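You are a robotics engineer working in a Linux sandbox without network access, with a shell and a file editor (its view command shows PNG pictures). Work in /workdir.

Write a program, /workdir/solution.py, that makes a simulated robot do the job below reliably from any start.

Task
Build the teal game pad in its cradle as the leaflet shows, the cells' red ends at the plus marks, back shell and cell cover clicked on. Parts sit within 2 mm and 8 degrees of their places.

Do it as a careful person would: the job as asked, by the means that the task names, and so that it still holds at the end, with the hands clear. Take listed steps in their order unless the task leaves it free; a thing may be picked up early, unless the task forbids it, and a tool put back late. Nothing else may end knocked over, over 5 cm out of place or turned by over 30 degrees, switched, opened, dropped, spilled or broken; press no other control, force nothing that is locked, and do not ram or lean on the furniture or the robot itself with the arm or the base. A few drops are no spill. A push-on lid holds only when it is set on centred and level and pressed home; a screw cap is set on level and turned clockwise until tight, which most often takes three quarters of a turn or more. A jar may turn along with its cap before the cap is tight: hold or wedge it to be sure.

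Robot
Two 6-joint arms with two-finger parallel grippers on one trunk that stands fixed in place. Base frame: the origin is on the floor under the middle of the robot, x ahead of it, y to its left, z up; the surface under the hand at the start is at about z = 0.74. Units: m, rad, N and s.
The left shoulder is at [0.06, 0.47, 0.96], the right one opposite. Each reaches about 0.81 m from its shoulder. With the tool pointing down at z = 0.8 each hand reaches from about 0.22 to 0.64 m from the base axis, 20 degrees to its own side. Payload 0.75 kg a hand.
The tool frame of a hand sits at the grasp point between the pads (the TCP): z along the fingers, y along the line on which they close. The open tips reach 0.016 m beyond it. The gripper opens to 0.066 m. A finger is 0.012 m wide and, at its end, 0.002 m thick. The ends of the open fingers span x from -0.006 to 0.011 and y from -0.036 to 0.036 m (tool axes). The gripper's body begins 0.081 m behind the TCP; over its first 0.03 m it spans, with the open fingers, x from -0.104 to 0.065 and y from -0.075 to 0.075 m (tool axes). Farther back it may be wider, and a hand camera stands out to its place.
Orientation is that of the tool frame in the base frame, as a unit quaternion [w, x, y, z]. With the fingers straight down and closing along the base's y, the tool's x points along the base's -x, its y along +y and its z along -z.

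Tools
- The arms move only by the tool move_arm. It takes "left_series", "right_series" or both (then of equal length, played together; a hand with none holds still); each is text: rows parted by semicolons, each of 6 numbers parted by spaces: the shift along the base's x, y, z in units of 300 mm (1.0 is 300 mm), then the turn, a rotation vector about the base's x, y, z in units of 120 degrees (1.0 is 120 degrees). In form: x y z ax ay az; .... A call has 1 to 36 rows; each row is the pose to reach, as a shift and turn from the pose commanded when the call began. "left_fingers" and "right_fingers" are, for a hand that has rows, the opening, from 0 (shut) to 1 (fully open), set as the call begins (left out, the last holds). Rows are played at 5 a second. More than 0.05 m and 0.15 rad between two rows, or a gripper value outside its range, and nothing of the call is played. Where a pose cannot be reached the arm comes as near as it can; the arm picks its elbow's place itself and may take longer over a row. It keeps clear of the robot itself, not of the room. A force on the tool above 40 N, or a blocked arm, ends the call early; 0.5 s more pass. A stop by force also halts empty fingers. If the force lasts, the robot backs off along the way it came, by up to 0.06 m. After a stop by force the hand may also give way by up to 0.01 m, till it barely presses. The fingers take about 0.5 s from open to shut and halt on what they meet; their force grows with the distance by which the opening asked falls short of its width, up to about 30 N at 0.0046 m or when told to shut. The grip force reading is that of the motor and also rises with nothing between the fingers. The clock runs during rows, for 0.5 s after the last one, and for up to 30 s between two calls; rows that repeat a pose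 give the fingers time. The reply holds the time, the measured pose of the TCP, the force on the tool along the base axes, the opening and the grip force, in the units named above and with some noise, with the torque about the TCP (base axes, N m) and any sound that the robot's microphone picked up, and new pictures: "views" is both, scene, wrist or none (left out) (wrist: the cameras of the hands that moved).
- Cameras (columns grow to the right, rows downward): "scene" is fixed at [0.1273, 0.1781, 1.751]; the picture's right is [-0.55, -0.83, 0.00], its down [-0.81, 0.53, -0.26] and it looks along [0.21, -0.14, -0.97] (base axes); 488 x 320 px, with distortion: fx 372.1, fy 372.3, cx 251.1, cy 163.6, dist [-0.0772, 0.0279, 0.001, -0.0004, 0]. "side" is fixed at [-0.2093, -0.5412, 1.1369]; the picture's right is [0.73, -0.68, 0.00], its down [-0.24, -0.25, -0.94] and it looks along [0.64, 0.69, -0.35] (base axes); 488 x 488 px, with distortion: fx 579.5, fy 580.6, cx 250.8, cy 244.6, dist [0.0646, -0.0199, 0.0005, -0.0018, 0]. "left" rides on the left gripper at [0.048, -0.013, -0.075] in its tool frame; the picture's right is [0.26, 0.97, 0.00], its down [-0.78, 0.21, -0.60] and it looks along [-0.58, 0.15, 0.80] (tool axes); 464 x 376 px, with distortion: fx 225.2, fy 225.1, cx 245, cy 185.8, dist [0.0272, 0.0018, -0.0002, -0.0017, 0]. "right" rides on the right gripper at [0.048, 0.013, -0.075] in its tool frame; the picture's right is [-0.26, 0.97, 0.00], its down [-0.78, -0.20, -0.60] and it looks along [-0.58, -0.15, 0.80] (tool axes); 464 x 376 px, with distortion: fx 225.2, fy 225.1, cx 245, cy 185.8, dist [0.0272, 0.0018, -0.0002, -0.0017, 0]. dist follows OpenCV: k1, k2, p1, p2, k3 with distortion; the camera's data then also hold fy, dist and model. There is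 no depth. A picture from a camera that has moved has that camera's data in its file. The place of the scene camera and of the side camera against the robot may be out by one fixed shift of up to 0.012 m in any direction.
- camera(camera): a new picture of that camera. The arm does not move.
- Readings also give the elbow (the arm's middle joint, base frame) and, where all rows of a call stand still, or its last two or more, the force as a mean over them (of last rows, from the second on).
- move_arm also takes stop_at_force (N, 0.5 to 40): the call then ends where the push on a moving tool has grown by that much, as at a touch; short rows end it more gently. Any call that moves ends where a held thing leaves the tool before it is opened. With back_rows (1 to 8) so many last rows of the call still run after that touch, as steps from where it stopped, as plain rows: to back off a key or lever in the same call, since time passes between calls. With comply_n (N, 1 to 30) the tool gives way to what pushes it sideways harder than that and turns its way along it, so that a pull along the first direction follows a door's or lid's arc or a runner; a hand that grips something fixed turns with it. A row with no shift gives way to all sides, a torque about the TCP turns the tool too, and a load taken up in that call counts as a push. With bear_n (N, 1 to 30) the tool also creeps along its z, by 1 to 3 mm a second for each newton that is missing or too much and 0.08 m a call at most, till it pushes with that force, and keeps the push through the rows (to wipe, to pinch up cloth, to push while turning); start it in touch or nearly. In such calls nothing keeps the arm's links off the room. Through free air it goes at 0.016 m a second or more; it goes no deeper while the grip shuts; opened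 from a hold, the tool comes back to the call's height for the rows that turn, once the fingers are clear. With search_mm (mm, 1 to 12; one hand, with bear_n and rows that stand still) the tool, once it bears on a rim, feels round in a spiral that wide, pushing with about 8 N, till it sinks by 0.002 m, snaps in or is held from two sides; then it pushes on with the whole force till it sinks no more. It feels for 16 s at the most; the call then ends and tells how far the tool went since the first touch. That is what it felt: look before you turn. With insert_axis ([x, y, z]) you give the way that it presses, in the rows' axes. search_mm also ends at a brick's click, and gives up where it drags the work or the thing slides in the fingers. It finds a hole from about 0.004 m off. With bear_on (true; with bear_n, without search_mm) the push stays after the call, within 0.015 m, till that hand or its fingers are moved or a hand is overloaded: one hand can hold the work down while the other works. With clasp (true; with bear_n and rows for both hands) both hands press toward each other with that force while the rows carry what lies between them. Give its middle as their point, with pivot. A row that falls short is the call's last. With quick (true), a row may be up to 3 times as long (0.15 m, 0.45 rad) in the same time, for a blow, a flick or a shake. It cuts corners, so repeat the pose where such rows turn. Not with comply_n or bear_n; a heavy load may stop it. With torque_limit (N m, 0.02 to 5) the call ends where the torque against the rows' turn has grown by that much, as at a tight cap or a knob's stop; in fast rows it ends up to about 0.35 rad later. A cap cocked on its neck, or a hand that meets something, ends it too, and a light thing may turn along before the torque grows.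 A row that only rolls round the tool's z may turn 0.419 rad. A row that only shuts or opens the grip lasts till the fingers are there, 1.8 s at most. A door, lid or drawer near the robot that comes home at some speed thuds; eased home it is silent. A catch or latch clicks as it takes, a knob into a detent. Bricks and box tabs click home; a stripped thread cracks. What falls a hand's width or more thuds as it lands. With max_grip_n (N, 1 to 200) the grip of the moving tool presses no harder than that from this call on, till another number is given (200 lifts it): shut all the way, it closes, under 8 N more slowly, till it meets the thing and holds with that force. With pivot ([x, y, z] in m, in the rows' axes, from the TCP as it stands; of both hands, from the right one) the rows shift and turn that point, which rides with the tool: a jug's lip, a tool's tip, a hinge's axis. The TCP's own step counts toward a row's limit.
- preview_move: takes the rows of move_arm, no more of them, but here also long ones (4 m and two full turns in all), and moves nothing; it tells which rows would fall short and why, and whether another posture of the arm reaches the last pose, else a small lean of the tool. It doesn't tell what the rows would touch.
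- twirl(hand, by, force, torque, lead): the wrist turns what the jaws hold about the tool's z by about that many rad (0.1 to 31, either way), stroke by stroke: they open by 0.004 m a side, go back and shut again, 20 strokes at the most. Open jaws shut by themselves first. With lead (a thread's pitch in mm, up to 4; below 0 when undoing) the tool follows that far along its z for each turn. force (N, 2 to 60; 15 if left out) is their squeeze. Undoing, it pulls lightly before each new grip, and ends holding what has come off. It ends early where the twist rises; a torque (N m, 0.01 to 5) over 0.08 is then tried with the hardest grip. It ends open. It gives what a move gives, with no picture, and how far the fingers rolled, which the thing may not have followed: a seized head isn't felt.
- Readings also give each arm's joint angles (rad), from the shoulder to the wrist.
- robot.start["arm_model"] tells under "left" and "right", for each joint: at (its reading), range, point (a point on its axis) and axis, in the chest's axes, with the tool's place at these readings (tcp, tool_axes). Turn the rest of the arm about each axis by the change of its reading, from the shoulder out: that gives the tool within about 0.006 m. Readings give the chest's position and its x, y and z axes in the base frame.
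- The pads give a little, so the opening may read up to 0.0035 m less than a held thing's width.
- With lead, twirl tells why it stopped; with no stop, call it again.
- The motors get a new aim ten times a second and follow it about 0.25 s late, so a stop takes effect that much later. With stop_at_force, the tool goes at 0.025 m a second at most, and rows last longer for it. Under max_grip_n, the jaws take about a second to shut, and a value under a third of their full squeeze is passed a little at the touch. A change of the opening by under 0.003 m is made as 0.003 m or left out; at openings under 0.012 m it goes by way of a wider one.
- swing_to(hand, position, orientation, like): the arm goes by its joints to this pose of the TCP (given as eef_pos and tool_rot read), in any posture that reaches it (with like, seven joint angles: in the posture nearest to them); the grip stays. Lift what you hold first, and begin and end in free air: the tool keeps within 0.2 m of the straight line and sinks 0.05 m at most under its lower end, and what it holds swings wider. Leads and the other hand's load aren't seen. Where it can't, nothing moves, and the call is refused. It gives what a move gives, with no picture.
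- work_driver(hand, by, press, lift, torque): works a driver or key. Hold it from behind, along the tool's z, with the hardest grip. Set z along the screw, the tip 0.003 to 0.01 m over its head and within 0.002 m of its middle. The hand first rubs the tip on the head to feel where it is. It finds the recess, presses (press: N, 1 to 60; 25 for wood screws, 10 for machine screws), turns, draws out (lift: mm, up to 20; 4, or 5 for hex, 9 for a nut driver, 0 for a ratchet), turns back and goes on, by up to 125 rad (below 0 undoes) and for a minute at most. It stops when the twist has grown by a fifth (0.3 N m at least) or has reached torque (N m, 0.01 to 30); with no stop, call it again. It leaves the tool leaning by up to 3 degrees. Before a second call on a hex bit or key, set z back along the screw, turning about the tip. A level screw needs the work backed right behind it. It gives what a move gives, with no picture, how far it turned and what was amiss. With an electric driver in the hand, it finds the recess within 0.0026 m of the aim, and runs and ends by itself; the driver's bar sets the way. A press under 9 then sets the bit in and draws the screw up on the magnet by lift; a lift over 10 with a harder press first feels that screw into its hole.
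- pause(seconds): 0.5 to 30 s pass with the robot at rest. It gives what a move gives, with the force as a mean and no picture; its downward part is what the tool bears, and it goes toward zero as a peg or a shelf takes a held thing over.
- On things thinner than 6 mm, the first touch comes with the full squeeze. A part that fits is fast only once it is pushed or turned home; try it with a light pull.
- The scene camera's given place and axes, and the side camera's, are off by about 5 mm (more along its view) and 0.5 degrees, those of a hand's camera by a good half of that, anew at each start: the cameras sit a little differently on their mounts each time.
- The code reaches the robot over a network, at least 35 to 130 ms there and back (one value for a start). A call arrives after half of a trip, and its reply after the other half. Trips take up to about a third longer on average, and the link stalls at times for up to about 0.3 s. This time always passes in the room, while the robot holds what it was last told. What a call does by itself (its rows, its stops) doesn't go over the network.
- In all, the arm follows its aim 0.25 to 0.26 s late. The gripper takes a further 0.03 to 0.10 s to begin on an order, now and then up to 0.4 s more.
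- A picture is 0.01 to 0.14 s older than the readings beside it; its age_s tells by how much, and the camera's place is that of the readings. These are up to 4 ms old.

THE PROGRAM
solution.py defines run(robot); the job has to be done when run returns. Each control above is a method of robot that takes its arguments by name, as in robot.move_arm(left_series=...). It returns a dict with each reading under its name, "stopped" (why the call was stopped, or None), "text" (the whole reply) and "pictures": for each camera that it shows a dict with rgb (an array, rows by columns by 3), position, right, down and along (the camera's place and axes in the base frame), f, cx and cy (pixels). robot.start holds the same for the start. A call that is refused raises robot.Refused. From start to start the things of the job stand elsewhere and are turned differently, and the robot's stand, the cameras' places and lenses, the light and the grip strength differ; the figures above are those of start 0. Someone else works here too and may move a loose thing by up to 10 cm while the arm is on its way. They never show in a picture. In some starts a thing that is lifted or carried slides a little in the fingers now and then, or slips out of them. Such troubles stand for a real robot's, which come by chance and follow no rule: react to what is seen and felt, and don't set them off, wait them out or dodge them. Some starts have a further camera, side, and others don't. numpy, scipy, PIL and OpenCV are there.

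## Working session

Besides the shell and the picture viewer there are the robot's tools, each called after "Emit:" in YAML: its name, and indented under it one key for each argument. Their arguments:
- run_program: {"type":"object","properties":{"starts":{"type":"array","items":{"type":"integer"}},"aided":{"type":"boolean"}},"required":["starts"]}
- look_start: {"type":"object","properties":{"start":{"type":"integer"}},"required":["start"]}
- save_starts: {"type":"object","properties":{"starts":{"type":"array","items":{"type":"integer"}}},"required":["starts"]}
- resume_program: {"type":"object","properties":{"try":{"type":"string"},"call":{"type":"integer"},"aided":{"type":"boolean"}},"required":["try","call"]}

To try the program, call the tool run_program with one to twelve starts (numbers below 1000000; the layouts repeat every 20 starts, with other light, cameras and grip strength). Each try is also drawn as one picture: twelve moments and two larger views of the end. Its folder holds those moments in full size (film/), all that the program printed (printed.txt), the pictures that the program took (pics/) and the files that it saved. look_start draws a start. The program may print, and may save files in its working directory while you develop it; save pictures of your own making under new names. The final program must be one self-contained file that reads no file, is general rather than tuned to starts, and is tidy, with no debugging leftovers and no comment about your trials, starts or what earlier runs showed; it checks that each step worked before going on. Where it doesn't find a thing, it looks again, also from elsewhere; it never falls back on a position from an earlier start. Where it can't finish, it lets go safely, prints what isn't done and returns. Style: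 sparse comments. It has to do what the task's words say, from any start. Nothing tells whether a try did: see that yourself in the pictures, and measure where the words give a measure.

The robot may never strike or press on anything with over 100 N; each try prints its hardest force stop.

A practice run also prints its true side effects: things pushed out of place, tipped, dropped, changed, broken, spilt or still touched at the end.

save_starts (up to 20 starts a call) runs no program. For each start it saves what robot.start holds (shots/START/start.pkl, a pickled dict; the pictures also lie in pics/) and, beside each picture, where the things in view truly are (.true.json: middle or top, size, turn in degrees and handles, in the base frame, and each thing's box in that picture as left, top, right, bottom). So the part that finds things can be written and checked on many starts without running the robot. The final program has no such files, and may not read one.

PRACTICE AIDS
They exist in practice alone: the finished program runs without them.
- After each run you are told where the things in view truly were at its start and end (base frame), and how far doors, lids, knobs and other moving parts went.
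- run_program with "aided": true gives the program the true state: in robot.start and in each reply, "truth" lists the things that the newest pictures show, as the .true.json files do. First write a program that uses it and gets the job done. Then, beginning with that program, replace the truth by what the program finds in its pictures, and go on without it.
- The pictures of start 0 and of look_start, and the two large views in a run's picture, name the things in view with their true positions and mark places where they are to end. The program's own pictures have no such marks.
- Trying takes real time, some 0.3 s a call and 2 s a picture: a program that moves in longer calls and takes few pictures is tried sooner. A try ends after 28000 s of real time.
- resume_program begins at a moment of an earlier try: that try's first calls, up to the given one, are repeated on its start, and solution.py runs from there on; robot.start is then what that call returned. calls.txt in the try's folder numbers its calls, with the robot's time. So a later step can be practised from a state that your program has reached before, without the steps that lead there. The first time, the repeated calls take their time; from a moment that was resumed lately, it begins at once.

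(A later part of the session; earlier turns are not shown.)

```bash
cd /workdir; cat src/i_job.py; cat dev/rec.py dev/x6.py dev/show.py dev/logs.py dev/det.py dev/sv.py
```

```text
# ---------------------------------------------------------------- the job

SHELL_FLOOR = TABLE + 14.6
OVERVIEW = ((270, 330, -15), (420, 330, -10), (540, 330, 5), (520, 130, 10), (420, 90, -10), (270, 90, -15))
SHELL_VIEWS = ((50, 10, 0, 210), (165, 10, 15, 180), (100, 0, -20, 160), (-20, -15, -15, 160), (-85, 0, 20, 170), (-160, 20, 0, 160))
SURVEY = ((150, 270), (0, 270), (-150, 270), (-150, 130), (-150, 0), (150, 130), (150, 0),
          (170, -140), (170, -280), (110, -390), (0, -270), (-20, -400), (-150, -400), (-150, -270), (-150, -140), (0, -140))


def slanted(azimuth, slant):
    return spin(Z * np.radians(azimuth)) @ spin(-Y * np.radians(slant)) @ -Z


def landmark(find):
    kind, T = find.thing.kind, settled(find.thing)
    return T, looseness(kind, T, 30, 0.5, 0.2, 10), [seen for seen in find.sightings if seen.support > 0.45]


def repose(views):
    for view in views:
        view.pose = view.arm.tool_at(view.q) @ view.arm.mount


class Job:
    def __init__(self, robot):
        self.robot = robot
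        self.arms = [Arm(robot, side) for side in ('left', 'right')]
        self.busy = self.front = self.mat = self.bare = self.width = None
        self.things, self.last_seen = [], {}

    # ------------------------------------------------------------ looking

    def use(self, arm):
        if self.busy not in (None, arm):
            self.busy.travel(self.busy.home)
        self.busy = arm

    def view_from(self, arm, T):
        self.use(arm)
        arm.travel(T, look=True, opening=FULL_GAP)
        return arm.picture

    def view_of(self, target, distance=160, ray=slanted(0, 12)):
        options = [(*viewpoint(arm, target, distance, ray), arm) for arm in self.arms]
        _, T, arm = min(options, key=lambda option: option[0] + 0.7 * (option[2] is not self.busy))
        return self.view_from(arm, T)

    def survey(self):
        """Calibrates the arms and cameras on the front shell and on the parts that it finds."""
        for arm in self.arms:
            arm.swing(arm.joints_for(arm.home))
        views = []
        for arm in self.arms[::-1]:
            own = [self.view_from(arm, aimed((x, -arm.sign * y, 925), 0, lean)) for x, y, lean in OVERVIEW]
            arm.mount = measure_mount(own, arm.nominal_mount)
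            for view in own:
                mask_fingers(view, arm.mount, view.gap)
            views += own
        repose(views)
        self.set_mat(views)
        shell = self.find_shell(views)
        for x, y in SURVEY:
            views.append(self.view_of(np.r_[self.mat + (x, y), TABLE], 190))
        balance(views, self.mat)
        self.things = [self.front, Thing(CRADLE, self.front.pose, local=np.eye(4))]
        marks = find_parts(views, self.mat, self.things, [[SQUARE, CELL, CROSS, MOTOR, KEYS['pink'], KEYS['purple']]])
        self.move_shell(calibrate(self.arms, [shell] + [landmark(find) for find in marks if find.score > 0.45])[0])
        trace('calib2', self.front.pose[:3, 3], heading(self.front.pose), [a.errors * 1000 for a in self.arms])  # dev
        repose(views)
        self.set_mat(views)
        groups = [[BACK], [BOARD, SQUARE, COVER], [NARROW, CELL, CROSS], [SHOULDER, MOTOR, MENU, *KEYS.values()]]
        self.things += [find.thing for find in find_parts(views, self.mat, self.things, groups)]
        dump(what='survey', mat=self.mat, front=self.front.pose, things=[(t.kind.name, t.pose) for t in self.things], arms=[(a.mount, a.errors) for a in self.arms])  # dev

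    def set_mat(self, views):
        balance(views, self.arms[0].mat)
        self.mat, self.bare = find_mat(views)
        for arm in self.arms:
            arm.mat = self.mat

    def find_shell(self, views):
        """Looks at the front shell from all round with both hands and returns it as a landmark."""
        area = np.linalg.norm(BENCH - self.mat, axis=2) < 65
        spots = likely_spots(views, FRONT, [lifted(np.eye(4), SHELL_FLOOR - TABLE)], area, 1)
        if not spots:
            raise Setback('the front shell is not on the mat')
        T = expected = turned(Z, -90, spots[0][0][:3, 3])
        trace('mat', self.mat, 'shell', T[:3, 3])  # dev
        prior, seen = doubt(30, 0.5, 0.1, 5), []
        for arm in self.arms:
            outward = np.degrees(np.arctan2(*(T[:3, 3] - arm.shoulder)[1::-1]))
            for roll, lean, side, distance in SHELL_VIEWS * 2:
                count = sum(s.picture.arm is arm for s in seen)
                if count == len(SHELL_VIEWS):
                    break
                ray = spin(Z * np.radians(outward)) @ spin(X * np.radians(side)) @ slanted(0, lean + 15)
                view = self.view_from(arm, viewpoint(arm, T[:3, 3], distance, ray, outward + roll)[1])
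                views.append(view)
                guesses = [lifted(T, rise) @ turned(Z, yaw) for yaw in ((-9, -6, -3, 0, 3, 6, 9) if count < 3 else (0,))
                           for rise in ((-10, 0, 10) if count < 1 else (0,))]
                start = max((sweep(view, FRONT.shape, U, 40 if count < 2 else 12) for U in guesses), key=lambda item: item[0])[1]
                sighting = fit(view, FRONT.shape, start, doubt(30, 30, 10, 10), (6, 4, 3, 2, 1.5, 1, 0.8, 0.8))
                trace('shell', arm.side, sighting.support, sighting.count)  # dev
                if sighting.support > 0.45 and sighting.count > 150:
                    seen.append(sighting)
                    T, = calibrate(self.arms, [(expected, prior, seen)])
            if count < 3:
                raise Setback('the front shell cannot be made out')
        repose(views)
        self.front = Thing(FRONT, T, local=np.eye(4))
        trace('calib', T[:3, 3], heading(T), [a.errors * 1000 for a in self.arms])  # dev
        return expected, prior, seen

    def move_shell(self, T):
        for thing in self.things:
            if thing.local is not None:
                thing.pose = T @ thing.local

    def sight(self, picture, thing, prior, radius=0.0, mean=None):
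        others = screens(self.things, thing)
        start = sweep(picture, thing.kind.shape, thing.pose, radius, others)[1] if radius else thing.pose
        seen = fit(picture, thing.kind.shape, start, prior, (3, 2, 1.5, 1, 0.8, 0.8), others, thing.pose if mean is None else mean)
        shown(seen, thing)  # dev
        return seen

    def watch_base(self, arm, kind, radius=0.0):
        base = next(thing for thing in self.things if thing.kind is kind and thing.local is not None)
        seen = self.sight(arm.picture, base, doubt(3, 2, 0.3, 1) if radius else doubt(0.7, 0.5, 0.2, 0.3), radius, levelled(base.pose))
        trace('   base', seen.support, seen.count, difference(seen.pose, base.pose) * [1, 1, 1, 57, 57, 57])  # dev
        if seen.support > 0.35 and seen.count > 50:
            self.move_shell(seen.pose @ inverse(base.local))

    def watch_load(self, arm, loose=0.5):
        """Checks that the hand still has its load, and finds how it sits between the fingers."""
        thing, axes = arm.load, both(arm.tool[:3, :3])
        if not arm.holds(self.width):
            raise Setback(f'the {thing.kind.name} left the fingers')
        thing.pose = arm.tool @ arm.hold
        for slack, radius in ((loose, 0), (4, 5)):
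            prior = axes @ np.diag(np.r_[slack, 0.5, slack, np.radians([0.6, 2 * slack, 0.6])] ** -2.0) @ axes.T
            seen = self.sight(arm.picture, thing, prior + looseness(thing.kind, thing.pose, 99, 99, 99, 99), radius)
            trace('   held', seen.support, seen.count, axes.T @ difference(seen.pose, thing.pose) * [1, 1, 1, 57, 57, 57])  # dev
            if seen.support > 0.4:
                thing.pose, arm.hold = seen.pose, inverse(arm.tool) @ seen.pose
                break

    def forget(self, thing):
        self.things.remove(thing)
        self.last_seen[thing.kind] = thing.middle

    def seek(self, kind):
        """Looks for a part close to where it was last, then round about, then over the whole bench."""
        near = np.r_[self.last_seen.get(kind, self.mat)[:2], TABLE]
        rounds = [(60, [(near, 160, slanted(azimuth, 18)) for azimuth in (60, -60)]),
                  (170, [(near + spin(Z * k * np.pi / 3) @ X * 85, 170, slanted(0, 12)) for k in range(6)]),
                  (999, [(np.r_[self.mat + at, TABLE], 180, slanted(0, 12)) for at in SURVEY])]
        views = []
        for radius, looks in rounds[0 if kind in self.last_seen else 2:]:
            views += [self.view_of(np.maximum(target, (TRUNK + 30, -999, 0)), *look) for target, *look in looks]
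            balance(views, self.mat)
            area = search_area(self.mat, [thing for thing in self.things if thing.local is None])
            finds = search(views, kind, self.things, area * (np.linalg.norm(BENCH - near[:2], axis=2) < radius), True)
            trace('seek', kind.name, radius, *[f'{f.score:.2f}@{f.thing.middle.round()} up{f.thing.pose[2, 2]:.2f}' for f in finds[:3]])  # dev
            if finds and finds[0].score > (0.5 if radius < 999 else 0.35):
                self.things.append(finds[0].thing)
                return
        raise Setback(f'no {kind.name} is to be seen')

    def free_spots(self, thing):
        """Spots of bare mat with room for the thing and the fingers, each nearest to a handy place."""
        taken = cv2.blur(self.bare, (5, 5)) < 0.35
        taken |= (abs(BENCH - self.mat) > MAT / 2).any(2)
        for other in self.things:
            if other is not thing:
                taken[bench_cells(carry(other.pose, other.kind.shape.skin[0]))] = True
        room = PITCH * cv2.distanceTransform((~taken).astype(np.uint8), cv2.DIST_L2, 5)
        spots = BENCH[room >= min(thing.kind.shape.radius + 18, 0.9 * room.max())]
        return [spots[np.linalg.norm(spots - handy, axis=1).argmin()] for handy in ((310, 0), (350, 150), (350, -150), (450, 260), (450, -260))]

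    # ------------------------------------------------------------ handling

    def pick(self, plan):
        arm, thing, kind = plan.arm, plan.thing, plan.thing.kind
        self.use(arm)
        known = thing.pose = plan.pick @ inverse(plan.grasp)
        prior = looseness(kind, known, 8, *((2, 3) if kind is BOARD else (0.5, 0.5)), 8)
        top = carry(known, kind.shape.corners)[:, 2].max() - carry(plan.pick, TIP)[2]

        def look(radius):
            seen = self.sight(arm.picture, thing, prior, radius, known)
            trace('   see', seen.support, seen.count, difference(seen.pose, thing.pose) * [1, 1, 1, 57, 57, 57])  # dev
            if seen.support > 0.4 and seen.count > 25:
                thing.pose = seen.pose
            elif radius > 2:
                self.forget(thing)
                raise Setback(f'the {kind.name} is not where it was')
            return both(arm.tool[:3, :3]).T @ difference(thing.pose @ plan.grasp, arm.tool)

        arm.travel(lifted(plan.pick, top + 28), look=True, opening=plan.width + PICK_STROKE + 3, max_grip_n=kind.squeeze)
        look(10)
        for attempt in range(4):
            if attempt:
                arm.go(lifted(arm.tool, top + 14), 3, look=True)
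                look(2)
            for height in (top + 8, top + 2.5, 0):
                arm.go(lifted(thing.pose @ plan.grasp, height), 4 if height > top + 5 else 1.5, free=height > 0, look=True,
                       opening=plan.width + PICK_STROKE)
                miss = look(2 * (height > top + 5))
            if (abs(miss[:3]) < np.array([1.3, 1.6, 0.9]) * (1 + attempt / 4)).all():
                break
            trace('   miss', miss)  # dev
        arm.stay(6, opening=0)
        trace('   gap', arm.gap, plan.width, arm.reply[arm.side + '_grasp_force'], 'miss', miss * [1, 1, 1, 57, 57, 57])  # dev
        if not arm.holds(plan.width) or abs(miss[2]) > 3:
            self.forget(thing)
            self.let_go(arm, max(arm.gap, plan.width) + 6)
            raise Setback(f'the grip on the {kind.name} failed')
        arm.load, arm.hold, self.width = thing, nudged(inverse(plan.grasp), miss * (1, 0, 1, 0, 1, 0)), plan.width
        arm.go(lifted(arm.tool, 20), 6, look=True)
        self.watch_load(arm, 1)

    def let_go(self, arm, opening):
        arm.stay(4, opening=opening)
        arm.load = None
        arm.go(lifted(arm.tool, 30), 5, free=False, look=True)

    def put_down(self, arm, goal):
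        thing = arm.load
        arm.travel(lifted(goal @ inverse(arm.hold), 12), look=True)
        self.watch_load(arm)
        arm.go(lifted(goal @ inverse(arm.hold), -0.7), 2.5, free=False)
        thing.pose = shifted(goal, (arm.tool @ arm.hold - goal)[:3, 3] * (1, 1, 0))
        self.let_go(arm, self.width + 8)

    def set_aside(self, arm):
        goals = np.array([turned(Z, yaw, (*spot, TABLE)) @ arm.load.kind.rests[0] @ S for spot in self.free_spots(arm.load)
                          for yaw in range(0, 360, 15) for S in arm.load.kind.symmetries[:1 + 23 * (arm.load.kind is CELL)]])
        tools = goals @ inverse(arm.hold)
        self.put_down(arm, goals[(strain(arm, tools) + strain(arm, lifted(tools, 65)) + 10 * tools[:, 2, 2]).argmin()])

    def insert(self, arm, step, seat):
        """Steers the load into its seat by eye; where it lands on a rim, it is wiggled under a light push."""
        thing = arm.load
        outward = unit((carry(self.front.pose, seat[:3, 3]) - arm.shoulder) * (1, 1, 0))
        across = np.cross(Z, outward)

        def tool(height, shift=0):
            return shifted(self.front.pose @ seat @ inverse(arm.hold), Z * height + shift)

        def look(radius=0.0, why=''):
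            self.watch_load(arm)
            self.watch_base(arm, step.base, radius)
            error = difference(thing.pose, self.front.pose @ seat)
            trace('  ERR' if not why else ' ' + why, thing.kind.name, np.r_[error[:3] @ np.c_[outward, across, Z], error[3:] * 57], arm.force)  # dev
            return error[2]

        if thing.kind is BACK:
            arm.travel(tool(30, -50 * X), look=True)
            look(5)
        arm.travel(tool(step.stroke + 22), look=True)
        look(0 if thing.kind is BACK else 5)
        for attempt in range(8):
            if attempt:
                arm.go(tool(step.stroke + 13), 3, look=True)
                look()
            shift = -0.3 * outward + (0, 0, 0.6, -0.6)[attempt % 4] * across
            for height in (9, 5, 1.5):
                arm.go(tool(step.stroke + height, shift), 4 if height > 5 else 1.5, look=True)
                look()
            arm.go(tool(step.stroke - 2.5, shift), 1, rest=2, free=False, look=True)
            if look(0, 'LAND') > step.stroke - 1.4:
                phase = np.arange(1, 31) / 30
                sways = np.outer(2 * phase, outward) + np.outer(2 * np.sin(10 * np.pi * phase), across) - np.outer(2 * phase, Z)
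                arm.follow([arm.joints_for(tool(step.stroke - 2.5, shift + sway)) for sway in sways], free=False, look=True)
                if look(0, 'WIGGLE') > step.stroke - 1.4 and not step.force:
                    continue
            arm.go(tool(-1), 1, rest=2, free=False, look=True)
< truncated lines 280-331 >
        plan = min((plan_transfer(self.arms, self.things, thing, goal, lambda: self.free_spots(thing), 3 + 2 * tries) for thing in loose),
                   key=lambda plan: plan.cost)
        trace('STEP', step.kind.name, plan.arm.side, plan.cost, 'seat' if plan.seats else 'relay', 'lean', angle(plan.pick[:3, 2], -Z), angle(plan.put[:3, 2], -Z), plan.thing.middle, 'width', plan.width)  # dev
        if not np.isfinite(plan.cost):
            raise Setback(f'the {step.kind.name} cannot be reached')
        self.pick(plan)
        if plan.seats:
            self.place(plan, step)
        else:
            self.put_down(plan.arm, plan.put @ inverse(plan.grasp))

    def recover(self):
        """Leaves the working hand empty, with its load put down or noted as lost."""
        arm = self.busy
        arm.stay(2)
        if arm.load and arm.holds(self.width):
            self.set_aside(arm)
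        elif arm.load:
            arm.load.pose = arm.tool @ arm.hold
            self.forget(arm.load)
            self.let_go(arm, self.width + 4)

    def open_steps(self):
        return [step for step in STEPS if not any(thing.step is step for thing in self.things)]

    def build(self):
        tries = dict.fromkeys(STEPS, 0)
        while self.open_steps() and tries[step := self.open_steps()[0]] < 8:
            checkpoint(self)  # dev
            try:
                if self.busy.load:
                    self.recover()
                self.advance(step, tries[step])
            except (Setback, self.robot.Refused) as setback:
                print(f'{step.kind.name}: {setback}')
                trace('SETBACK', setback)  # dev
            tries[step] += 1


def run(robot):
    robot = Recorder(robot)  # dev
    job = Job(robot)
    if restore(job): job.survey = lambda: 0  # dev
    job.survey()
    skip_steps()  # dev
    job.build()
    job.busy.travel(job.busy.home)
    print('Not done:', [step.kind.name for step in job.open_steps()])
    print('real', round(time.time() - _T0), 'cpu', round(time.process_time()), 'sim', job.busy.reply['clock'])  # dev


import os, pickle, time
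_T0 = time.time()
_CALLS = [0]
def trace(*a):
    with open('trace.txt', 'a') as f:
        with np.printoptions(precision=2, suppress=True, linewidth=200):
            print(f'[{_CALLS[0]}]', *[round(float(x), 2) if isinstance(x, (float, np.floating)) else x for x in a], file=f)
def dump(**k):
    with open('log.pkl', 'ab') as f: pickle.dump(dict(call=_CALLS[0], **k), f)
def record(arm, path, free):
    dump(what='follow', side=arm.side, path=np.array(path), free=free, q=arm.q, aim=arm.aim, drift=arm.drift.copy(), seen=arm.picture is not None, errors=arm.errors.copy(), force=arm.force)
def slim(r):
    r = {k: v for k, v in r.items() if k not in ('text',)}
    if r.get('pictures'): r['pictures'] = {n: {k: v for k, v in p.items() if k != 'rgb'} for n, p in r['pictures'].items()}
    return r
class Recorder:
    def __init__(self, robot):
        self.robot, self.start, self.Refused = robot, robot.start, robot.Refused
        dump(what='start', reply=slim(robot.start))
    def __getattr__(self, name):
        def call(**k):
            r = getattr(self.robot, name)(**k); _CALLS[0] += 1
            dump(what='call', name=name, args=k, reply=slim(r))
            extra = {k: v for k, v in r.items() if v and not k.startswith(('left_', 'right_', 'chest', 'clock', 'text', 'pictures', 'truth', 'stops so')) and 'joints allow' not in k}
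            if extra: trace(extra)
            return r
        return call
def shown(sighting, thing, why=''):
    dump(what='sight', side=sighting.picture.arm.side, kind=thing.kind.name, camera=sighting.camera, pose=sighting.pose, support=sighting.support, count=sighting.count, why=why, mount=sighting.picture.arm.mount, gap=sighting.picture.gap)

KINDS = {k.name: k for k in [*KEYS.values(), MENU, CROSS, MOTOR, SHOULDER, SQUARE, NARROW, BOARD, CELL, BACK, COVER, FRONT, CRADLE]}
_ARM = ('mount', 'errors', 'encoder_bias', 'drift', 'drift_doubt', 'opening', 'hold', 'aim', 'astray', 'mat', 'q')
def checkpoint(job):
    state = dict(clock=job.busy.reply['clock'], busy=job.arms.index(job.busy), mat=job.mat, bare=(job.bare * 255).astype(np.uint8), width=job.width,
                 things=[(t.kind.name, t.pose, STEPS.index(t.step) if t.step else None, t.local) for t in job.things],
                 last={k.name: v for k, v in job.last_seen.items()},
                 arms=[({k: getattr(a, k) for k in _ARM}, job.things.index(a.load) if a.load else None) for a in job.arms])
    os.makedirs('states', exist_ok=True)
    with open(f'states/{_CALLS[0]}.pkl', 'wb') as f: pickle.dump(state, f)
def load_state(job, state):
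    job.things = [Thing(KINDS[n], T, None if s is None else STEPS[s], L) for n, T, s, L in state['things']]
    job.front, job.mat, job.bare, job.width = job.things[0], state['mat'], state['bare'].astype(np.float32) / 255, state['width']
    job.busy, job.last_seen = job.arms[state['busy']], {KINDS[k]: v for k, v in state['last'].items()}
    for a, (d, load) in zip(job.arms, state['arms']):
        a.__dict__.update(d); a.load = None if load is None else job.things[load]
def restore(job):
    if job.robot.start['clock'] < 1: return False
    import glob
    s = os.getcwd().split('_start')[-1].split('_')[0]
    for f in sorted(glob.glob(f'../*_start{s}*/states/*.pkl'), reverse=True):
        state = pickle.load(open(f, 'rb'))
        if abs(state['clock'] - job.robot.start['clock']) < 0.02:
            load_state(job, state); _CALLS[0] = int(os.path.basename(f)[:-4]); trace('restored', f); return True
    raise SystemExit('no state')
def skip_steps():
    n = int(os.getcwd().split('_start')[-1].split('_')[0])
    first = {1: 6, 2: 14}.get(n // 100, 0)
    Job.open_steps = lambda self: [step for step in STEPS[first:] if not any(thing.step is step for thing in self.things)]

KP = np.array([170, 265, 227, 45, 37, 20]) * 1000
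def jac(arm, q):
    here = arm.forward(q)
    return np.array([difference(T @ pose(TIP), here @ pose(TIP)) for T in arm.forward(q + 1e-5 * np.eye(6))]).T * 1e5
def build(self):
    left, right = self.arms
    arm = right
    top = carry(self.front.pose, (0, 0, 44))
    T = aimed(top, 48, 24) @ pose(-TIP)
    arm.travel(lifted(T, 25), look=True, opening=30)
    arm.go(lifted(T, 10), 3, look=True); arm.go(lifted(T, 4), 2, look=True); arm.go(lifted(T, 0.5), 1, look=True, free=False)
    base, T0, q0 = arm.aim.copy(), arm.tool, arm.q.copy()
    out = unit((top - arm.shoulder) * (1, 1, 0)); A = np.c_[out, np.cross(Z, out), Z]
    J = jac(arm, q0)
    def to(F, extra=0):
        aim = base + J[:3].T @ (A @ F) / KP + extra
        start = arm.aim.copy()
        arm.play_rows([start + (aim - start) * k / 6 for k in range(1, 7)] + [aim] * 4, look=True)
        d = difference(arm.tool @ pose(TIP), T0 @ pose(TIP))
        trace('F', np.array(F), 'moved', d[:3] @ A, d[3:] @ A * 57, 'read', np.array(arm.reply['right_mean force']) @ A, 'dq', (arm.q - q0) * 1000, 'aim-q', (arm.aim - arm.q) * 1000)
    for F in ((0, 0, -6), (0, 0, -10), (0, 0, -14), (0, 0, -18), (0, 0, -22), (0, 0, -26), (0, 0, -30), (0, 0, -34)):
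        try: to(F)
        except Setback: break
        if arm.reply.get('heard'): break
    if not arm.astray: to((0, 0, -5))
    arm.travel(lifted(T, 40), look=True)
Job.build = build
exec(open('/workdir/dev/logs.py').read())
K={k.name:k for k in [*KEYS.values(),MENU,CROSS,MOTOR,SHOULDER,SQUARE,NARROW,BOARD,CELL,BACK,COVER,FRONT]}
def show(run,cs,s=3,half=(70,60),cols=4,full=False,plain=False,only=None,gam=.7,on=False):
    L=readlog(run);ims=[]
    for c in cs:
        S=[l for l in L if l['what']=='sight' and l['call']==c]
        call=[l for l in L if l['what']=='call' and l['call']==c][0]
        if not call['reply'].get('pictures'): continue
        side=S[0]['side'] if S else next(iter(call['reply']['pictures']))
        mount=([l['mount'] for l in L if l['what']=='sight' and l['side']==side]+[dummy_arm(side).mount])[0]
        p=logpic(run,c,side,L,mount,S[0]['camera'] if S else None)
        if only: S=[l for l in S if only in l['kind']]
        items=[(K[l['kind']].shape,inverse(p.pose)@l['pose']) for l in S]
        tip=p.project(carry(inverse(mount),TIP))-(0,15)
        if on and S: tip=p.pixels(carry(S[0]['pose'],K[S[0]['kind']].shape.middle))
        f=np.vstack([np.linspace(a,b,8) for a,b in zip(finger_section(16.5),np.roll(finger_section(16.5),2,0))])
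        items.append(p.project(carry(inverse(mount),on_fingers(f,p.gap).reshape(-1,3))))
        box=None if full else np.r_[tip-half,tip+half]
        ims.append(label(draw(p,[] if plain else items,s,box,gam),f'{c} '+' '.join(f"{l['kind'][:4]}:{l['support']:.2f}" for l in S)))
    tile(ims,cols)
if __name__=='__main__':
    a=sys.argv;o=eval('dict('+(a[3] if len(a)>3 else '')+')');show(a[1],eval(a[2]),**o)
exec(open('/workdir/dev/eng.py').read())
def readlog(run):
    out=[]
    with open(f'/workdir/runs/{run}/log.pkl','rb') as f:
        while True:
            try: out.append(pickle.load(f))
            except EOFError: break
    return out
def dummy_arm(side):
    a=Arm.__new__(Arm);a.side=side;a.sign=-1 if side=='left' else 1;a.shoulder=np.array([60.0, -470.0 * a.sign, 960.0]);a.errors=np.zeros(6)
    along = unit([-0.577, -0.1528 * a.sign, 0.8024]);right = unit(np.cross(along, Z))
    a.nominal_mount = pose((48.2, 12.7 * a.sign, -74.7), np.c_[right, np.cross(along, right), along]);a.mount=a.nominal_mount
    return a
def logpic(run,call,side,L=None,mount=None,camera=None,gap=None):
    c=[l for l in L if l['what']=='call' and l['call']==call][0]
    s=dict(c['reply']['pictures'][side]);n=sum(1 for l in L if l['what']=='call' and l['call']<=call and side in (l['reply'].get('pictures') or {}))
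    files=sorted(glob.glob(f'/workdir/runs/{run}/pics/*_{side}.png'),key=lambda f:int(f.split('/')[-1].split('_')[0]))
    if not files[0].split('/')[-1].startswith('000'): n-=1
    s['rgb']=cv2.imread(files[n])[:,:,::-1].copy()
    p=Picture(s);p.gap=1000*c['reply'][side+'_finger_gap']
    if camera is not None: p.pose=camera
    if mount is not None: mask_fingers(p,mount,p.gap)
    return p
def logpic(run,call,side,L=None,mount=None,camera=None,gap=None):
    c=[l for l in L if l['what']=='call' and l['call']==call][0]
    s=dict(c['reply']['pictures'][side]);n=sum(1 for l in L if l['what']=='call' and l['call']<=call and side in (l['reply'].get('pictures') or {}))
    files=sorted(glob.glob(f'/workdir/runs/{run}/pics/*_{side}.png'),key=lambda f:int(f.split('/')[-1].split('_')[0]))
    n-=0 if side in (L[0]['reply'].get('pictures') or {}) else 1
    s['rgb']=cv2.imread(files[n])[:,:,::-1].copy()
    p=Picture(s);p.gap=1000*c['reply'][side+'_finger_gap']
    if camera is not None: p.pose=camera
    if mount is not None: mask_fingers(p,mount,p.gap)
    return p
def arms_of(run):
    st=pickle.load(open(sorted(glob.glob(f'/workdir/runs/{run}/states/*.pkl'))[0],'rb'));A={k:dummy_arm(k) for k in('left','right')}
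    for a,(d,_) in zip(A.values(),st['arms']): a.mount,a.errors,a.mat=d['mount'],d['errors'],d['mat']
    return A
def posed(run,call,L,A):
    c=[l for l in L if l['what']=='call' and l['call']==call][0];side=next(iter(c['reply']['pictures']));a=A[side]
    p=logpic(run,call,side,L,a.mount);p.arm=a;p.q=a.backward(p.read@inverse(a.nominal_mount));p.pose=a.tool_at(p.q)@a.mount;p.call=call
    return p
exec(open('/workdir/dev/sv.py').read().split("if __name__")[0]);_o=ortho
exec(open('/workdir/dev/cal9.py').read().split("if __name__")[0])
LOG=[]
def trace(*a):
    if a[0]=='found': LOG.append(a[1:])
GROUPS=[[BACK], [BOARD, SQUARE, COVER], [NARROW, CELL, CROSS], [SHOULDER, MOTOR, MENU, *KEYS.values()]]
def detect(s):
    if isinstance(s,int):
        arms,V,S=calibrated(s);V=[p for p in V if p.tag in('survey','shell')]
    else:
        arms,V,S,_=survey_of(s);S=S['front'];s=int(s.split('start')[1])
    truth=truth_things(truth_of(s));t0=time.time()
    balance(V,np.array([500,0]));mid,bare=find_mat(V);balance(V,mid);things=[Thing(FRONT,S),Thing(CRADLE,S)]
    LOG.clear();F=find_parts(V,mid,things,GROUPS)
    print('start',s,'mat',mid-S[:2,3],round(time.time()-t0),'s')
    for k in sum(GROUPS,[]):
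        r=[f for f in F if f.thing.kind is k];tr=[t for t in truth if t.kind is k]
        missed=any(min([np.linalg.norm(o.middle-f.thing.middle) for f in r]+[99])>14 for o in tr)
        if missed or len(r)<needed(k) or min(f.score for f in r)<.5: print('   ',*[l for l in LOG if l[0]==k.name][0],'MISSED '+str([t.middle.round() for t in tr]) if missed else '')
    return V,things+[f.thing for f in F]
if __name__=='__main__':
    for s in eval(sys.argv[1]): detect(s)
exec(open('/workdir/dev/logs.py').read())
KINDS = {k.name: k for k in [*KEYS.values(), MENU, CROSS, MOTOR, SHOULDER, SQUARE, NARROW, BOARD, CELL, BACK, COVER, FRONT, CRADLE]}
def survey_of(run):
    L=readlog(run);S=[l for l in L if l['what']=='survey'][0];A={k:dummy_arm(k) for k in('left','right')}
    for a,(m,e) in zip(A.values(),S['arms']): a.mount,a.errors,a.mat=m,e,S['mat']
    V=[]
    for l in L:
        if l['what']=='call' and l['call']<=S['call']:
            for side in l['reply'].get('pictures') or {}:
                a=A[side];p=logpic(run,l['call'],side,L,a.mount);p.arm=a;p.q=a.backward(p.read@inverse(a.nominal_mount));p.pose=a.tool_at(p.q)@a.mount;p.call=l['call'];V.append(p)
    return A,V,S,[Thing(KINDS[n],T) for n,T in S['things']]
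def ortho(V,box=(130,780,-520,520),z=742,s=1):
    xs,ys=np.arange(box[1],box[0],-1/s),np.arange(box[3],box[2],-1/s);G=np.stack([*np.meshgrid(xs,ys,indexing='ij'),np.full((len(xs),len(ys)),z)],-1)
    acc=np.zeros(G.shape);W=np.zeros(G.shape[:2])
    for p in V:
        uv=p.pixels(G);d=G-p.pose[:3,3];n=np.linalg.norm(d,axis=2);w=p.clear(uv)*(carry(inverse(p.pose),G)[...,2]>30)*(-d[...,2]/n)**6*(200/n)**2
        acc+=w[...,None]*sample(p.smooth,uv);W+=w
    return (acc/np.maximum(W,1e-12)[...,None])[...,::-1].astype(np.uint8)
def plot(V,things,box=(150,780,-520,520),s=1.2):
    im=ortho(V,box,750,s);px=lambda P:np.c_[(box[3]-P[:,1])*s,(box[1]-P[:,0])*s].astype(np.int32)
    for t in things:
        cv2.polylines(im,[cv2.convexHull(px(carry(t.pose,t.kind.shape.corners)))],1,(0,0,255));cv2.putText(im,t.kind.name[:6],px(t.middle[None])[0]+(8,-8),0,.4,(0,255,255))
    return im
def crops(V,t,n=4,size=190):
    out=[]
    for p in ranked(V,t.middle,t.kind.shape.radius,[])[:n]:
        u=p.pixels(t.middle);h=(t.kind.shape.radius*1.2+6)*225/np.linalg.norm(p.pose[:3,3]-t.middle)
        im=draw(p,[(t.kind.shape,inverse(p.pose)@t.pose)],size/2/h,np.r_[u-h,u+h],gam=.9)
        out.append(label(cv2.resize(im,(size,size)),f'{p.call} p{paint(p,t.kind.shape,t.pose):.2f} s{fit(p,t.kind.shape,t.pose,doubt(.5,.5,.3,1.5),(1.5,1)).support:.2f}'))
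    return out
if __name__=='__main__':
    ims=[]
    for r in sys.argv[1:]:
        A,V,S,T=survey_of(r);ims.append(plot(V,T))
    tile(ims,1 if len(ims)<3 else 2)
```

```bash
cd /workdir; sed -n 255,345p src/i_job.py; cat dev/eng.py; ls runs | tail -30; df -h /workdir | tail -1
```

```text
            error = difference(thing.pose, self.front.pose @ seat)
            trace('  ERR' if not why else ' ' + why, thing.kind.name, np.r_[error[:3] @ np.c_[outward, across, Z], error[3:] * 57], arm.force)  # dev
            return error[2]

        if thing.kind is BACK:
            arm.travel(tool(30, -50 * X), look=True)
            look(5)
        arm.travel(tool(step.stroke + 22), look=True)
        look(0 if thing.kind is BACK else 5)
        for attempt in range(8):
            if attempt:
                arm.go(tool(step.stroke + 13), 3, look=True)
                look()
            shift = -0.3 * outward + (0, 0, 0.6, -0.6)[attempt % 4] * across
            for height in (9, 5, 1.5):
                arm.go(tool(step.stroke + height, shift), 4 if height > 5 else 1.5, look=True)
                look()
            arm.go(tool(step.stroke - 2.5, shift), 1, rest=2, free=False, look=True)
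            if look(0, 'LAND') > step.stroke - 1.4:
                phase = np.arange(1, 31) / 30
                sways = np.outer(2 * phase, outward) + np.outer(2 * np.sin(10 * np.pi * phase), across) - np.outer(2 * phase, Z)
                arm.follow([arm.joints_for(tool(step.stroke - 2.5, shift + sway)) for sway in sways], free=False, look=True)
                if look(0, 'WIGGLE') > step.stroke - 1.4 and not step.force:
                    continue
            arm.go(tool(-1), 1, rest=2, free=False, look=True)
            look(0, 'HOME')
            return
        raise Setback(f'the {thing.kind.name} does not go in')

    def press(self, thing, force):
        """Presses straight down on the middle of a seated part with the fingertips."""
        kind = thing.kind
        top = np.r_[thing.middle[:2], carry(thing.pose, kind.shape.corners)[:, 2].max()]
        yaws = {BACK: (0, 180), CELL: (90, 270)}.get(kind, range(0, 360, 30))
        tools = np.array([aimed(top, heading(self.front.pose) + 90 + yaw, lean) @ pose(-TIP) for yaw in yaws for lean in range(-40, 41, 4)])
        costs = np.array([strain(arm, tools) + strain(arm, lifted(tools, 40)) + 30 * tools[:, 2, 2] + (arm is not self.busy) for arm in self.arms])
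        which, k = np.unravel_index(costs.argmin(), costs.shape)
        arm, local = self.arms[which], inverse(self.front.pose) @ tools[k]
        self.use(arm)
        arm.travel(lifted(tools[k], 25), look=True, opening={BACK: FULL_GAP, CELL: 4}.get(kind, 0))
        self.watch_base(arm, BOARD if kind is CELL else BACK if kind in (BACK, COVER) else FRONT, 4)
        arm.go(lifted(self.front.pose @ local, 6), 4)
        for push in (8, 14, 20, force):  # dev
            before = arm.tool  # dev
            with contextlib.suppress(Setback):
                arm.stay(12, bear_n=push, insert_axis=[0, 0, -1], look=True)
            trace(' PRESS', kind.name, push, difference(arm.tool, self.front.pose @ local) * [1, 1, 1, 57, 57, 57], arm.force)  # dev
        arm.lose_aim()
        arm.travel(lifted(tools[k], 30), look=True)

    def seated(self, thing, picture):
        """Whether the part lies in its seat; in doubt it is looked at from two more sides."""
        kind = thing.kind
        seen = self.sight(picture, thing, looseness(kind, thing.pose, 0.4, 4, 3, 3), 2)
        error = difference(seen.pose, thing.pose)
        trace(' CHECK', kind.name, seen.support, seen.count, both(self.front.pose[:3, :3]).T @ error * [1, 1, 1, 57, 57, 57])  # dev
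        return True

    def place(self, plan, step):
        arm, thing = plan.arm, plan.thing
        seat = inverse(self.front.pose) @ plan.put @ inverse(plan.grasp)
        self.insert(arm, step, seat)
        self.let_go(arm, plan.width + RELEASE_STROKE + 0.5)
        thing.step, thing.local = step, seat
        self.move_shell(self.front.pose)
        self.watch_base(arm, step.base, 2)
        self.seated(thing, arm.picture)
        if step.force:
            self.press(thing, step.force)
            self.watch_base(self.busy, step.base, 2)
            self.seated(thing, self.busy.picture)

    def advance(self, step, tries):
        loose = [thing for thing in self.things if thing.kind is step.kind and thing.local is None]
        if not loose:
            return self.seek(step.kind)
        goal = self.front.pose @ step.seat
        plan = min((plan_transfer(self.arms, self.things, thing, goal, lambda: self.free_spots(thing), 3 + 2 * tries) for thing in loose),
                   key=lambda plan: plan.cost)
        trace('STEP', step.kind.name, plan.arm.side, plan.cost, 'seat' if plan.seats else 'relay', 'lean', angle(plan.pick[:3, 2], -Z), angle(plan.put[:3, 2], -Z), plan.thing.middle, 'width', plan.width)  # dev
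        if not np.isfinite(plan.cost):
            raise Setback(f'the {step.kind.name} cannot be reached')
        self.pick(plan)
        if plan.seats:
            self.place(plan, step)
        else:
            self.put_down(plan.arm, plan.put @ inverse(plan.grasp))

    def recover(self):
        """Leaves the working hand empty, with its load put down or noted as lost."""
        arm = self.busy
import sys,glob,pickle,json,time
for _f in sorted(glob.glob('/workdir/src/*.py')):
    exec(compile(open(_f).read(),_f,'exec'))
def trace(*a): pass
def record(*a): pass
def shown(*a): pass
np.set_printoptions(precision=2,suppress=True,linewidth=200)
def getviews(run):
    out=[]
    for l in pickle.load(open(f'/workdir/runs/{run}/log.pkl','rb')):
        if l['tag']=='view':
            p=Picture(l['r']['pictures'][l['side']]);p.side=l['side'];p.r=l['r'];p.cmd=l['cmd'];p.run=run;p.gap=l['r'][l['side']+'_finger_gap']*1000;out.append(p)
    return out
def loadpic(path):
    c=json.load(open(path.replace('.png','.json')));c['rgb']=cv2.imread(path)[:,:,::-1].copy();return Picture(c)
def draw(p,items,s=3,box=None,gam=0.7,col=(0,0,255),rot=True):
    im=(255*(p.rgb[:,:,::-1]/255.)**gam).astype(np.uint8)
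    x0,y0,x1,y1=[int(v) for v in box] if box is not None else (0,0,*p.size)
    M=np.array([[s,0,-s*x0+(s-1)/2],[0,s,-s*y0+(s-1)/2]],float)
    im=cv2.warpAffine(im,M,(int((x1-x0)*s),int((y1-y0)*s)),flags=cv2.INTER_CUBIC)
    for it in items:
        if isinstance(it,tuple):
            sh,T=it[:2];k=visible_edges(p,sh,T,it[2] if len(it)>2 else ());uv=p.project(carry(T,sh.points[k]))
        else: uv=it
        for u in uv@M[:,:2].T+M[:,2]:
            if 0<=u[0]<im.shape[1]-1 and 0<=u[1]<im.shape[0]-1: im[int(u[1]):int(u[1])+2,int(u[0]):int(u[0])+2]=col
    return im[::-1,::-1].copy() if rot else im
def tile(ims,cols,out='/workdir/tmp/a.png'):
    H=max(i.shape[0] for i in ims);W=max(i.shape[1] for i in ims)
    ims=[cv2.copyMakeBorder(i,0,H-i.shape[0],0,W-i.shape[1],0) for i in ims]
    while len(ims)%cols: ims.append(ims[0]*0)
    cv2.imwrite(out,np.vstack([np.hstack(ims[i:i+cols]) for i in range(0,len(ims),cols)]))
def label(im,t): cv2.putText(im,str(t),(3,14),0,0.5,(0,255,255),1);return im
def darkmask(p):
    s=cv2.GaussianBlur(p.rgb.astype(np.float32),(0,0),1.2);mx=s.max(2);mn=s.min(2)
    m=((mx<np.percentile(mx,90)*0.5)&(mx-mn<0.3*mx+4)).astype(np.uint8)
    m=cv2.morphologyEx(m,cv2.MORPH_OPEN,np.ones((7,7)));p.masked=cv2.dilate(m,np.ones((7,7)))
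def simplefit(p,sh,T,spreads=(5,3,2,1.3,1,0.8),others=(),sig=(30,30,30,.2,.2,.2)):
    T0=T;I=np.diag(1/np.array(sig,float)**2)
    for sp in spreads:
        k=visible_edges(p,sh,T,others)
        if len(k)<8: return T,0,0
        for it in range(3):
            r,w,J=edge_equations(p,T,sh.points[k],sh.tangents[k],sp)
            d=np.zeros(6);e=difference(T0,T)
            for _ in range(3):
                W=w/(1+((r-J@d)/(0.6*sp))**2)**2
                d=np.linalg.solve(J.T@(J*W[:,None])+I,J.T@(W*r)+I@e)
            T=nudged(T,d)
    return T,float((w*(abs(r)<0.7)).mean()),len(k)
_Shape=Shape
_memo={'rec':None,'play':None}
def _along(self,a,b):
    if _memo['play'] is not None: n=next(_memo['play'])
    else:
        n=max(1,round(np.linalg.norm(b-a)/self.spacing))
        if _memo['rec'] is not None: _memo['rec'].append(n)
    return a+(b-a)*((np.arange(n)+0.5)/n)[:,None]
Shape._along=_along
def parjac(mk,par,free):
    _memo['rec']=[];sh=mk(par);cnt=_memo['rec'];_memo['rec']=None;D=[]
    for f in free:
        for e in (0.004,-0.004):
            try:
                q=dict(par);q[f]+=e;_memo['play']=iter(cnt);s2=mk(q);d=(s2.all_points-sh.all_points)[sh.kept]/e;break
            except (StopIteration,ValueError): pass
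            finally: _memo['play']=None
        D.append(d)
    return sh,np.stack(D,-1) if D else np.zeros(sh.points.shape+(0,))
def fitpar(mk,par,free,obs,spreads,verbose=True,sig=1.0):
    """obs: list of [picture,T,(prior mean T, info 6x6) or None, others]"""
    par=dict(par)
    for sp in spreads:
        sh,D=parjac(mk,par,free);n=len(free);H=np.eye(n)/sig**2*30;g=np.zeros(n);keep=[];scs=[]
        for o in obs:
            p,T=o[0],o[1];k=visible_edges(p,sh,T,o[3] if len(o)>3 else ());k=distinct_edges(p,sh,T,k) if len(k) else k
            if len(k)<10: keep.append(None);continue
            r,w,J=edge_equations(p,T,sh.points[k],sh.tangents[k],sp)
            Jp=np.einsum('ni,nik->nk',J[:,:3]@T[:3,:3],D[k]);W=w/(1+(r/(0.7*sp))**2)**2
            A=J.T@(J*W[:,None])+np.diag([.01]*3+[30]*3);b=J.T@(W*r)
            if len(o)>2 and o[2] is not None: A=A+o[2][1];b=b+o[2][1]@difference(o[2][0],T)
            B=J.T@(Jp*W[:,None]);Ai=np.linalg.inv(A)
            H+=Jp.T@(Jp*W[:,None])-B.T@Ai@B;g+=Jp.T@(W*r)-B.T@Ai@b;keep.append((Ai,b,B));scs.append((w*(abs(r)<.6)).mean())
        d=np.linalg.solve(H,g)
        for f,x in zip(free,d): par[f]=round(float(par[f]+x),3)
        for o,kp in zip(obs,keep):
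            if kp: o[1]=nudged(o[1],kp[0]@(kp[1]-kp[2]@d))
        if verbose: print(sp,round(np.mean(scs),3),round(abs(d).max(),2) if n else 0,end=' | ')
    print('\n',par);print('sd',{f:round(float(x),2) for f,x in zip(free,np.sqrt(np.diag(np.linalg.inv(H))))})
    return par
class _R: pass
def loadrun(run):
    L=pickle.load(open(f'/workdir/runs/{run}/log.pkl','rb'));r=_R();r.start=L[0]['r']
    arms={k:Arm(r,k) for k in ('left','right')};out=[]
    for l in L:
        p=arms[l['side']].note(l['r'])
        if p is not None: p.tag=l['tag'];p.l=l;p.side=l['side'];p.run=run;out.append(p)
    return arms,out
def ticks(im,s,box,step=20):
    for x in range(int(box[0])//step*step,int(box[2]),step):
        X_=int((x-box[0])*s+(s-1)/2);cv2.line(im,(X_,0),(X_,6),(0,255,255));cv2.putText(im,str(x),(X_-10,18),0,.35,(0,255,255))
    for y in range(int(box[1])//step*step,int(box[3]),step):
        Y_=int((y-box[1])*s+(s-1)/2);cv2.line(im,(0,Y_),(6,Y_),(0,255,255));cv2.putText(im,str(y),(8,Y_+4),0,.35,(0,255,255))
    return im
009_start21
009_start22
009_start23
009_start24
009_start25
009_start26
009_start28
009_start29
009_start31
010_start20
010_start26
010_start28
010_start29
011_start0
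011_start1
011_start2
011_start3
012_start6
013_start46
014_start112
014_start118
014_start201
014_start212
014_start218
014_start41
015_start212
016_start212
017_start212
018_start212
019_start212
/dev/vda        252G  2.8G   79G   4% /
```

View /workdir/start0/pics/000_scene.png

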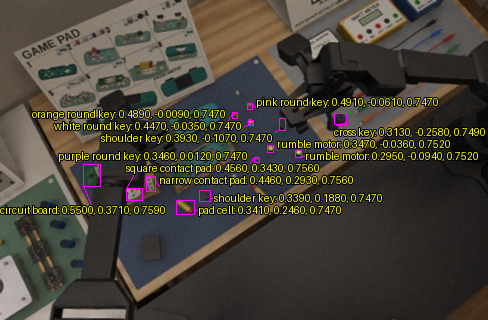

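```bash
cd /workdir; grep -v "shell left\|shell right" runs/014_start112/trace.txt | cut -c1-220 | head -120
```

```text
[8] mount 0.9 [2.8  1.96 3.07 0.05 0.   0.14]
[15] mount 0.88 [-3.48  2.95  6.48  0.08  0.1  -0.23]
[15] mat [466. -10.] shell [470.  -10.  754.6]
[31] calib [476.55  -0.29 754.51] -89.62 [array([ -4.14,   3.09,   1.7 , -18.02,   4.33,  42.18]), array([ 24.46,  -1.9 ,   3.85, -34.73, -36.42,  22.24])]
[49] found square pad 0.53*@[471 276 754] 0.48*@[475 210 754]
[49] found cell 0.86*@[312  63 746] 0.84*@[370   1 746]
[49] found cross key 0.58*@[ 675 -307  746]
[49] found motor 0.68*@[366  62 750] 0.60*@[ 340 -148  751] 0.26@[377  19 749]
[49] found pink key 0.67*@[ 549 -153  747]
[49] found purple key 0.52*@[ 491 -318  748]
[49] calib2 [477.99   0.23 755.5 ] -89.33 [array([ -6.31,   2.14,  -0.04, -18.48,   5.41,  44.76]), array([ 23.4 ,  -0.69,  -1.41, -35.39, -35.12,  15.03])]
[49] found back shell 0.58*@[636 -13 755]
[49] found board 0.68*@[302 213 746]
[49] found square pad 0.53*@[472 277 755] 0.48*@[476 211 755]
[49] found cover 0.79*@[391 178 745] 0.30@[ 768 -152  744] 0.27@[ 231 -223  744]
[49] found narrow pad 0.62*@[479 160 756]
[49] found cell 0.86*@[313  63 747] 0.84*@[371   1 747]
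[49] found cross key 0.59*@[ 678 -307  747]
[49] found shoulder key 0.67*@[421  -8 746] 0.60*@[ 544 -323  745]
[49] found motor 0.69*@[368  62 751] 0.62*@[ 342 -147  752]
[49] found menu key 0.52*@[341 -73 747] 0.50*@[ 430 -124  748] 0.45@[388 -98 746] 0.28@[659 383 744]
[49] found pink key 0.66*@[ 551 -152  748]
[49] found orange key 0.75*@[ 556 -116  749] 0.30@[455 148 748] 0.27@[563 280 747]
[49] found purple key 0.54*@[ 493 -318  748]
[49] found white key 0.73*@[387 -97 748] 0.41@[ 429 -124  748] 0.35@[341 -73 747]
[49] STEP cross key right 6.31 seat lean 22.89 23.96 [ 677.65 -306.55  747.3 ] width 25.6
[50]    see 0.53 311 [-0.63 -0.4  -0.05 -0.01 -0.07  2.75]
[51]    see 0.54 283 [-0.21 -0.02  0.01 -0.06 -0.07  2.03]
[52]    see 0.53 284 [ 0.17 -0.08  0.28 -0.05 -0.14  3.09]
[53]    see 0.58 267 [-0.08 -0.26  0.14  0.07  0.14  0.75]
[53]    miss [ 1.59  0.23 -0.54  0.   -0.   -0.01]
[54]    see 0.57 281 [ 0.18  0.52 -0.35 -0.05 -0.17 -0.32]
[55]    see 0.5 274 [-0.08 -0.34  0.05  0.1   0.21 -5.88]
[56]    see 0.52 286 [-0.15  0.43 -0.09 -0.08 -0.01  3.84]
[57]    see 0.56 260 [ 0.01 -0.4   0.11  0.    0.15 -0.14]
[58]    gap 32.4 25.6 19.4 miss [ 0.72  0.57 -0.39  0.03 -0.08  0.05]
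[60] SETBACK the grip on the cross key failed
[62] seek cross key 60 0.61@[ 677. -307.  743.] up-1.00 0.00@[ 661. -368.  747.] up-0.96
[62] STEP cross key left inf seat lean 175.44 0.09 [ 677.08 -306.74  743.17] width 25.6
[62] SETBACK the cross key cannot be reached
[62] STEP cross key left inf seat lean 175.44 0.09 [ 677.08 -306.74  743.17] width 25.6
[62] SETBACK the cross key cannot be reached
[62] STEP cross key left inf seat lean 175.44 0.09 [ 677.08 -306.74  743.17] width 25.6
[62] SETBACK the cross key cannot be reached
[62] STEP cross key left inf seat lean 175.44 0.09 [ 677.08 -306.74  743.17] width 25.6
[62] SETBACK the cross key cannot be reached
[62] STEP cross key left inf seat lean 175.44 0.09 [ 677.08 -306.74  743.17] width 25.6
[62] SETBACK the cross key cannot be reached
[62] STEP cross key left inf seat lean 175.44 0.09 [ 677.08 -306.74  743.17] width 25.6
[62] SETBACK the cross key cannot be reached
```

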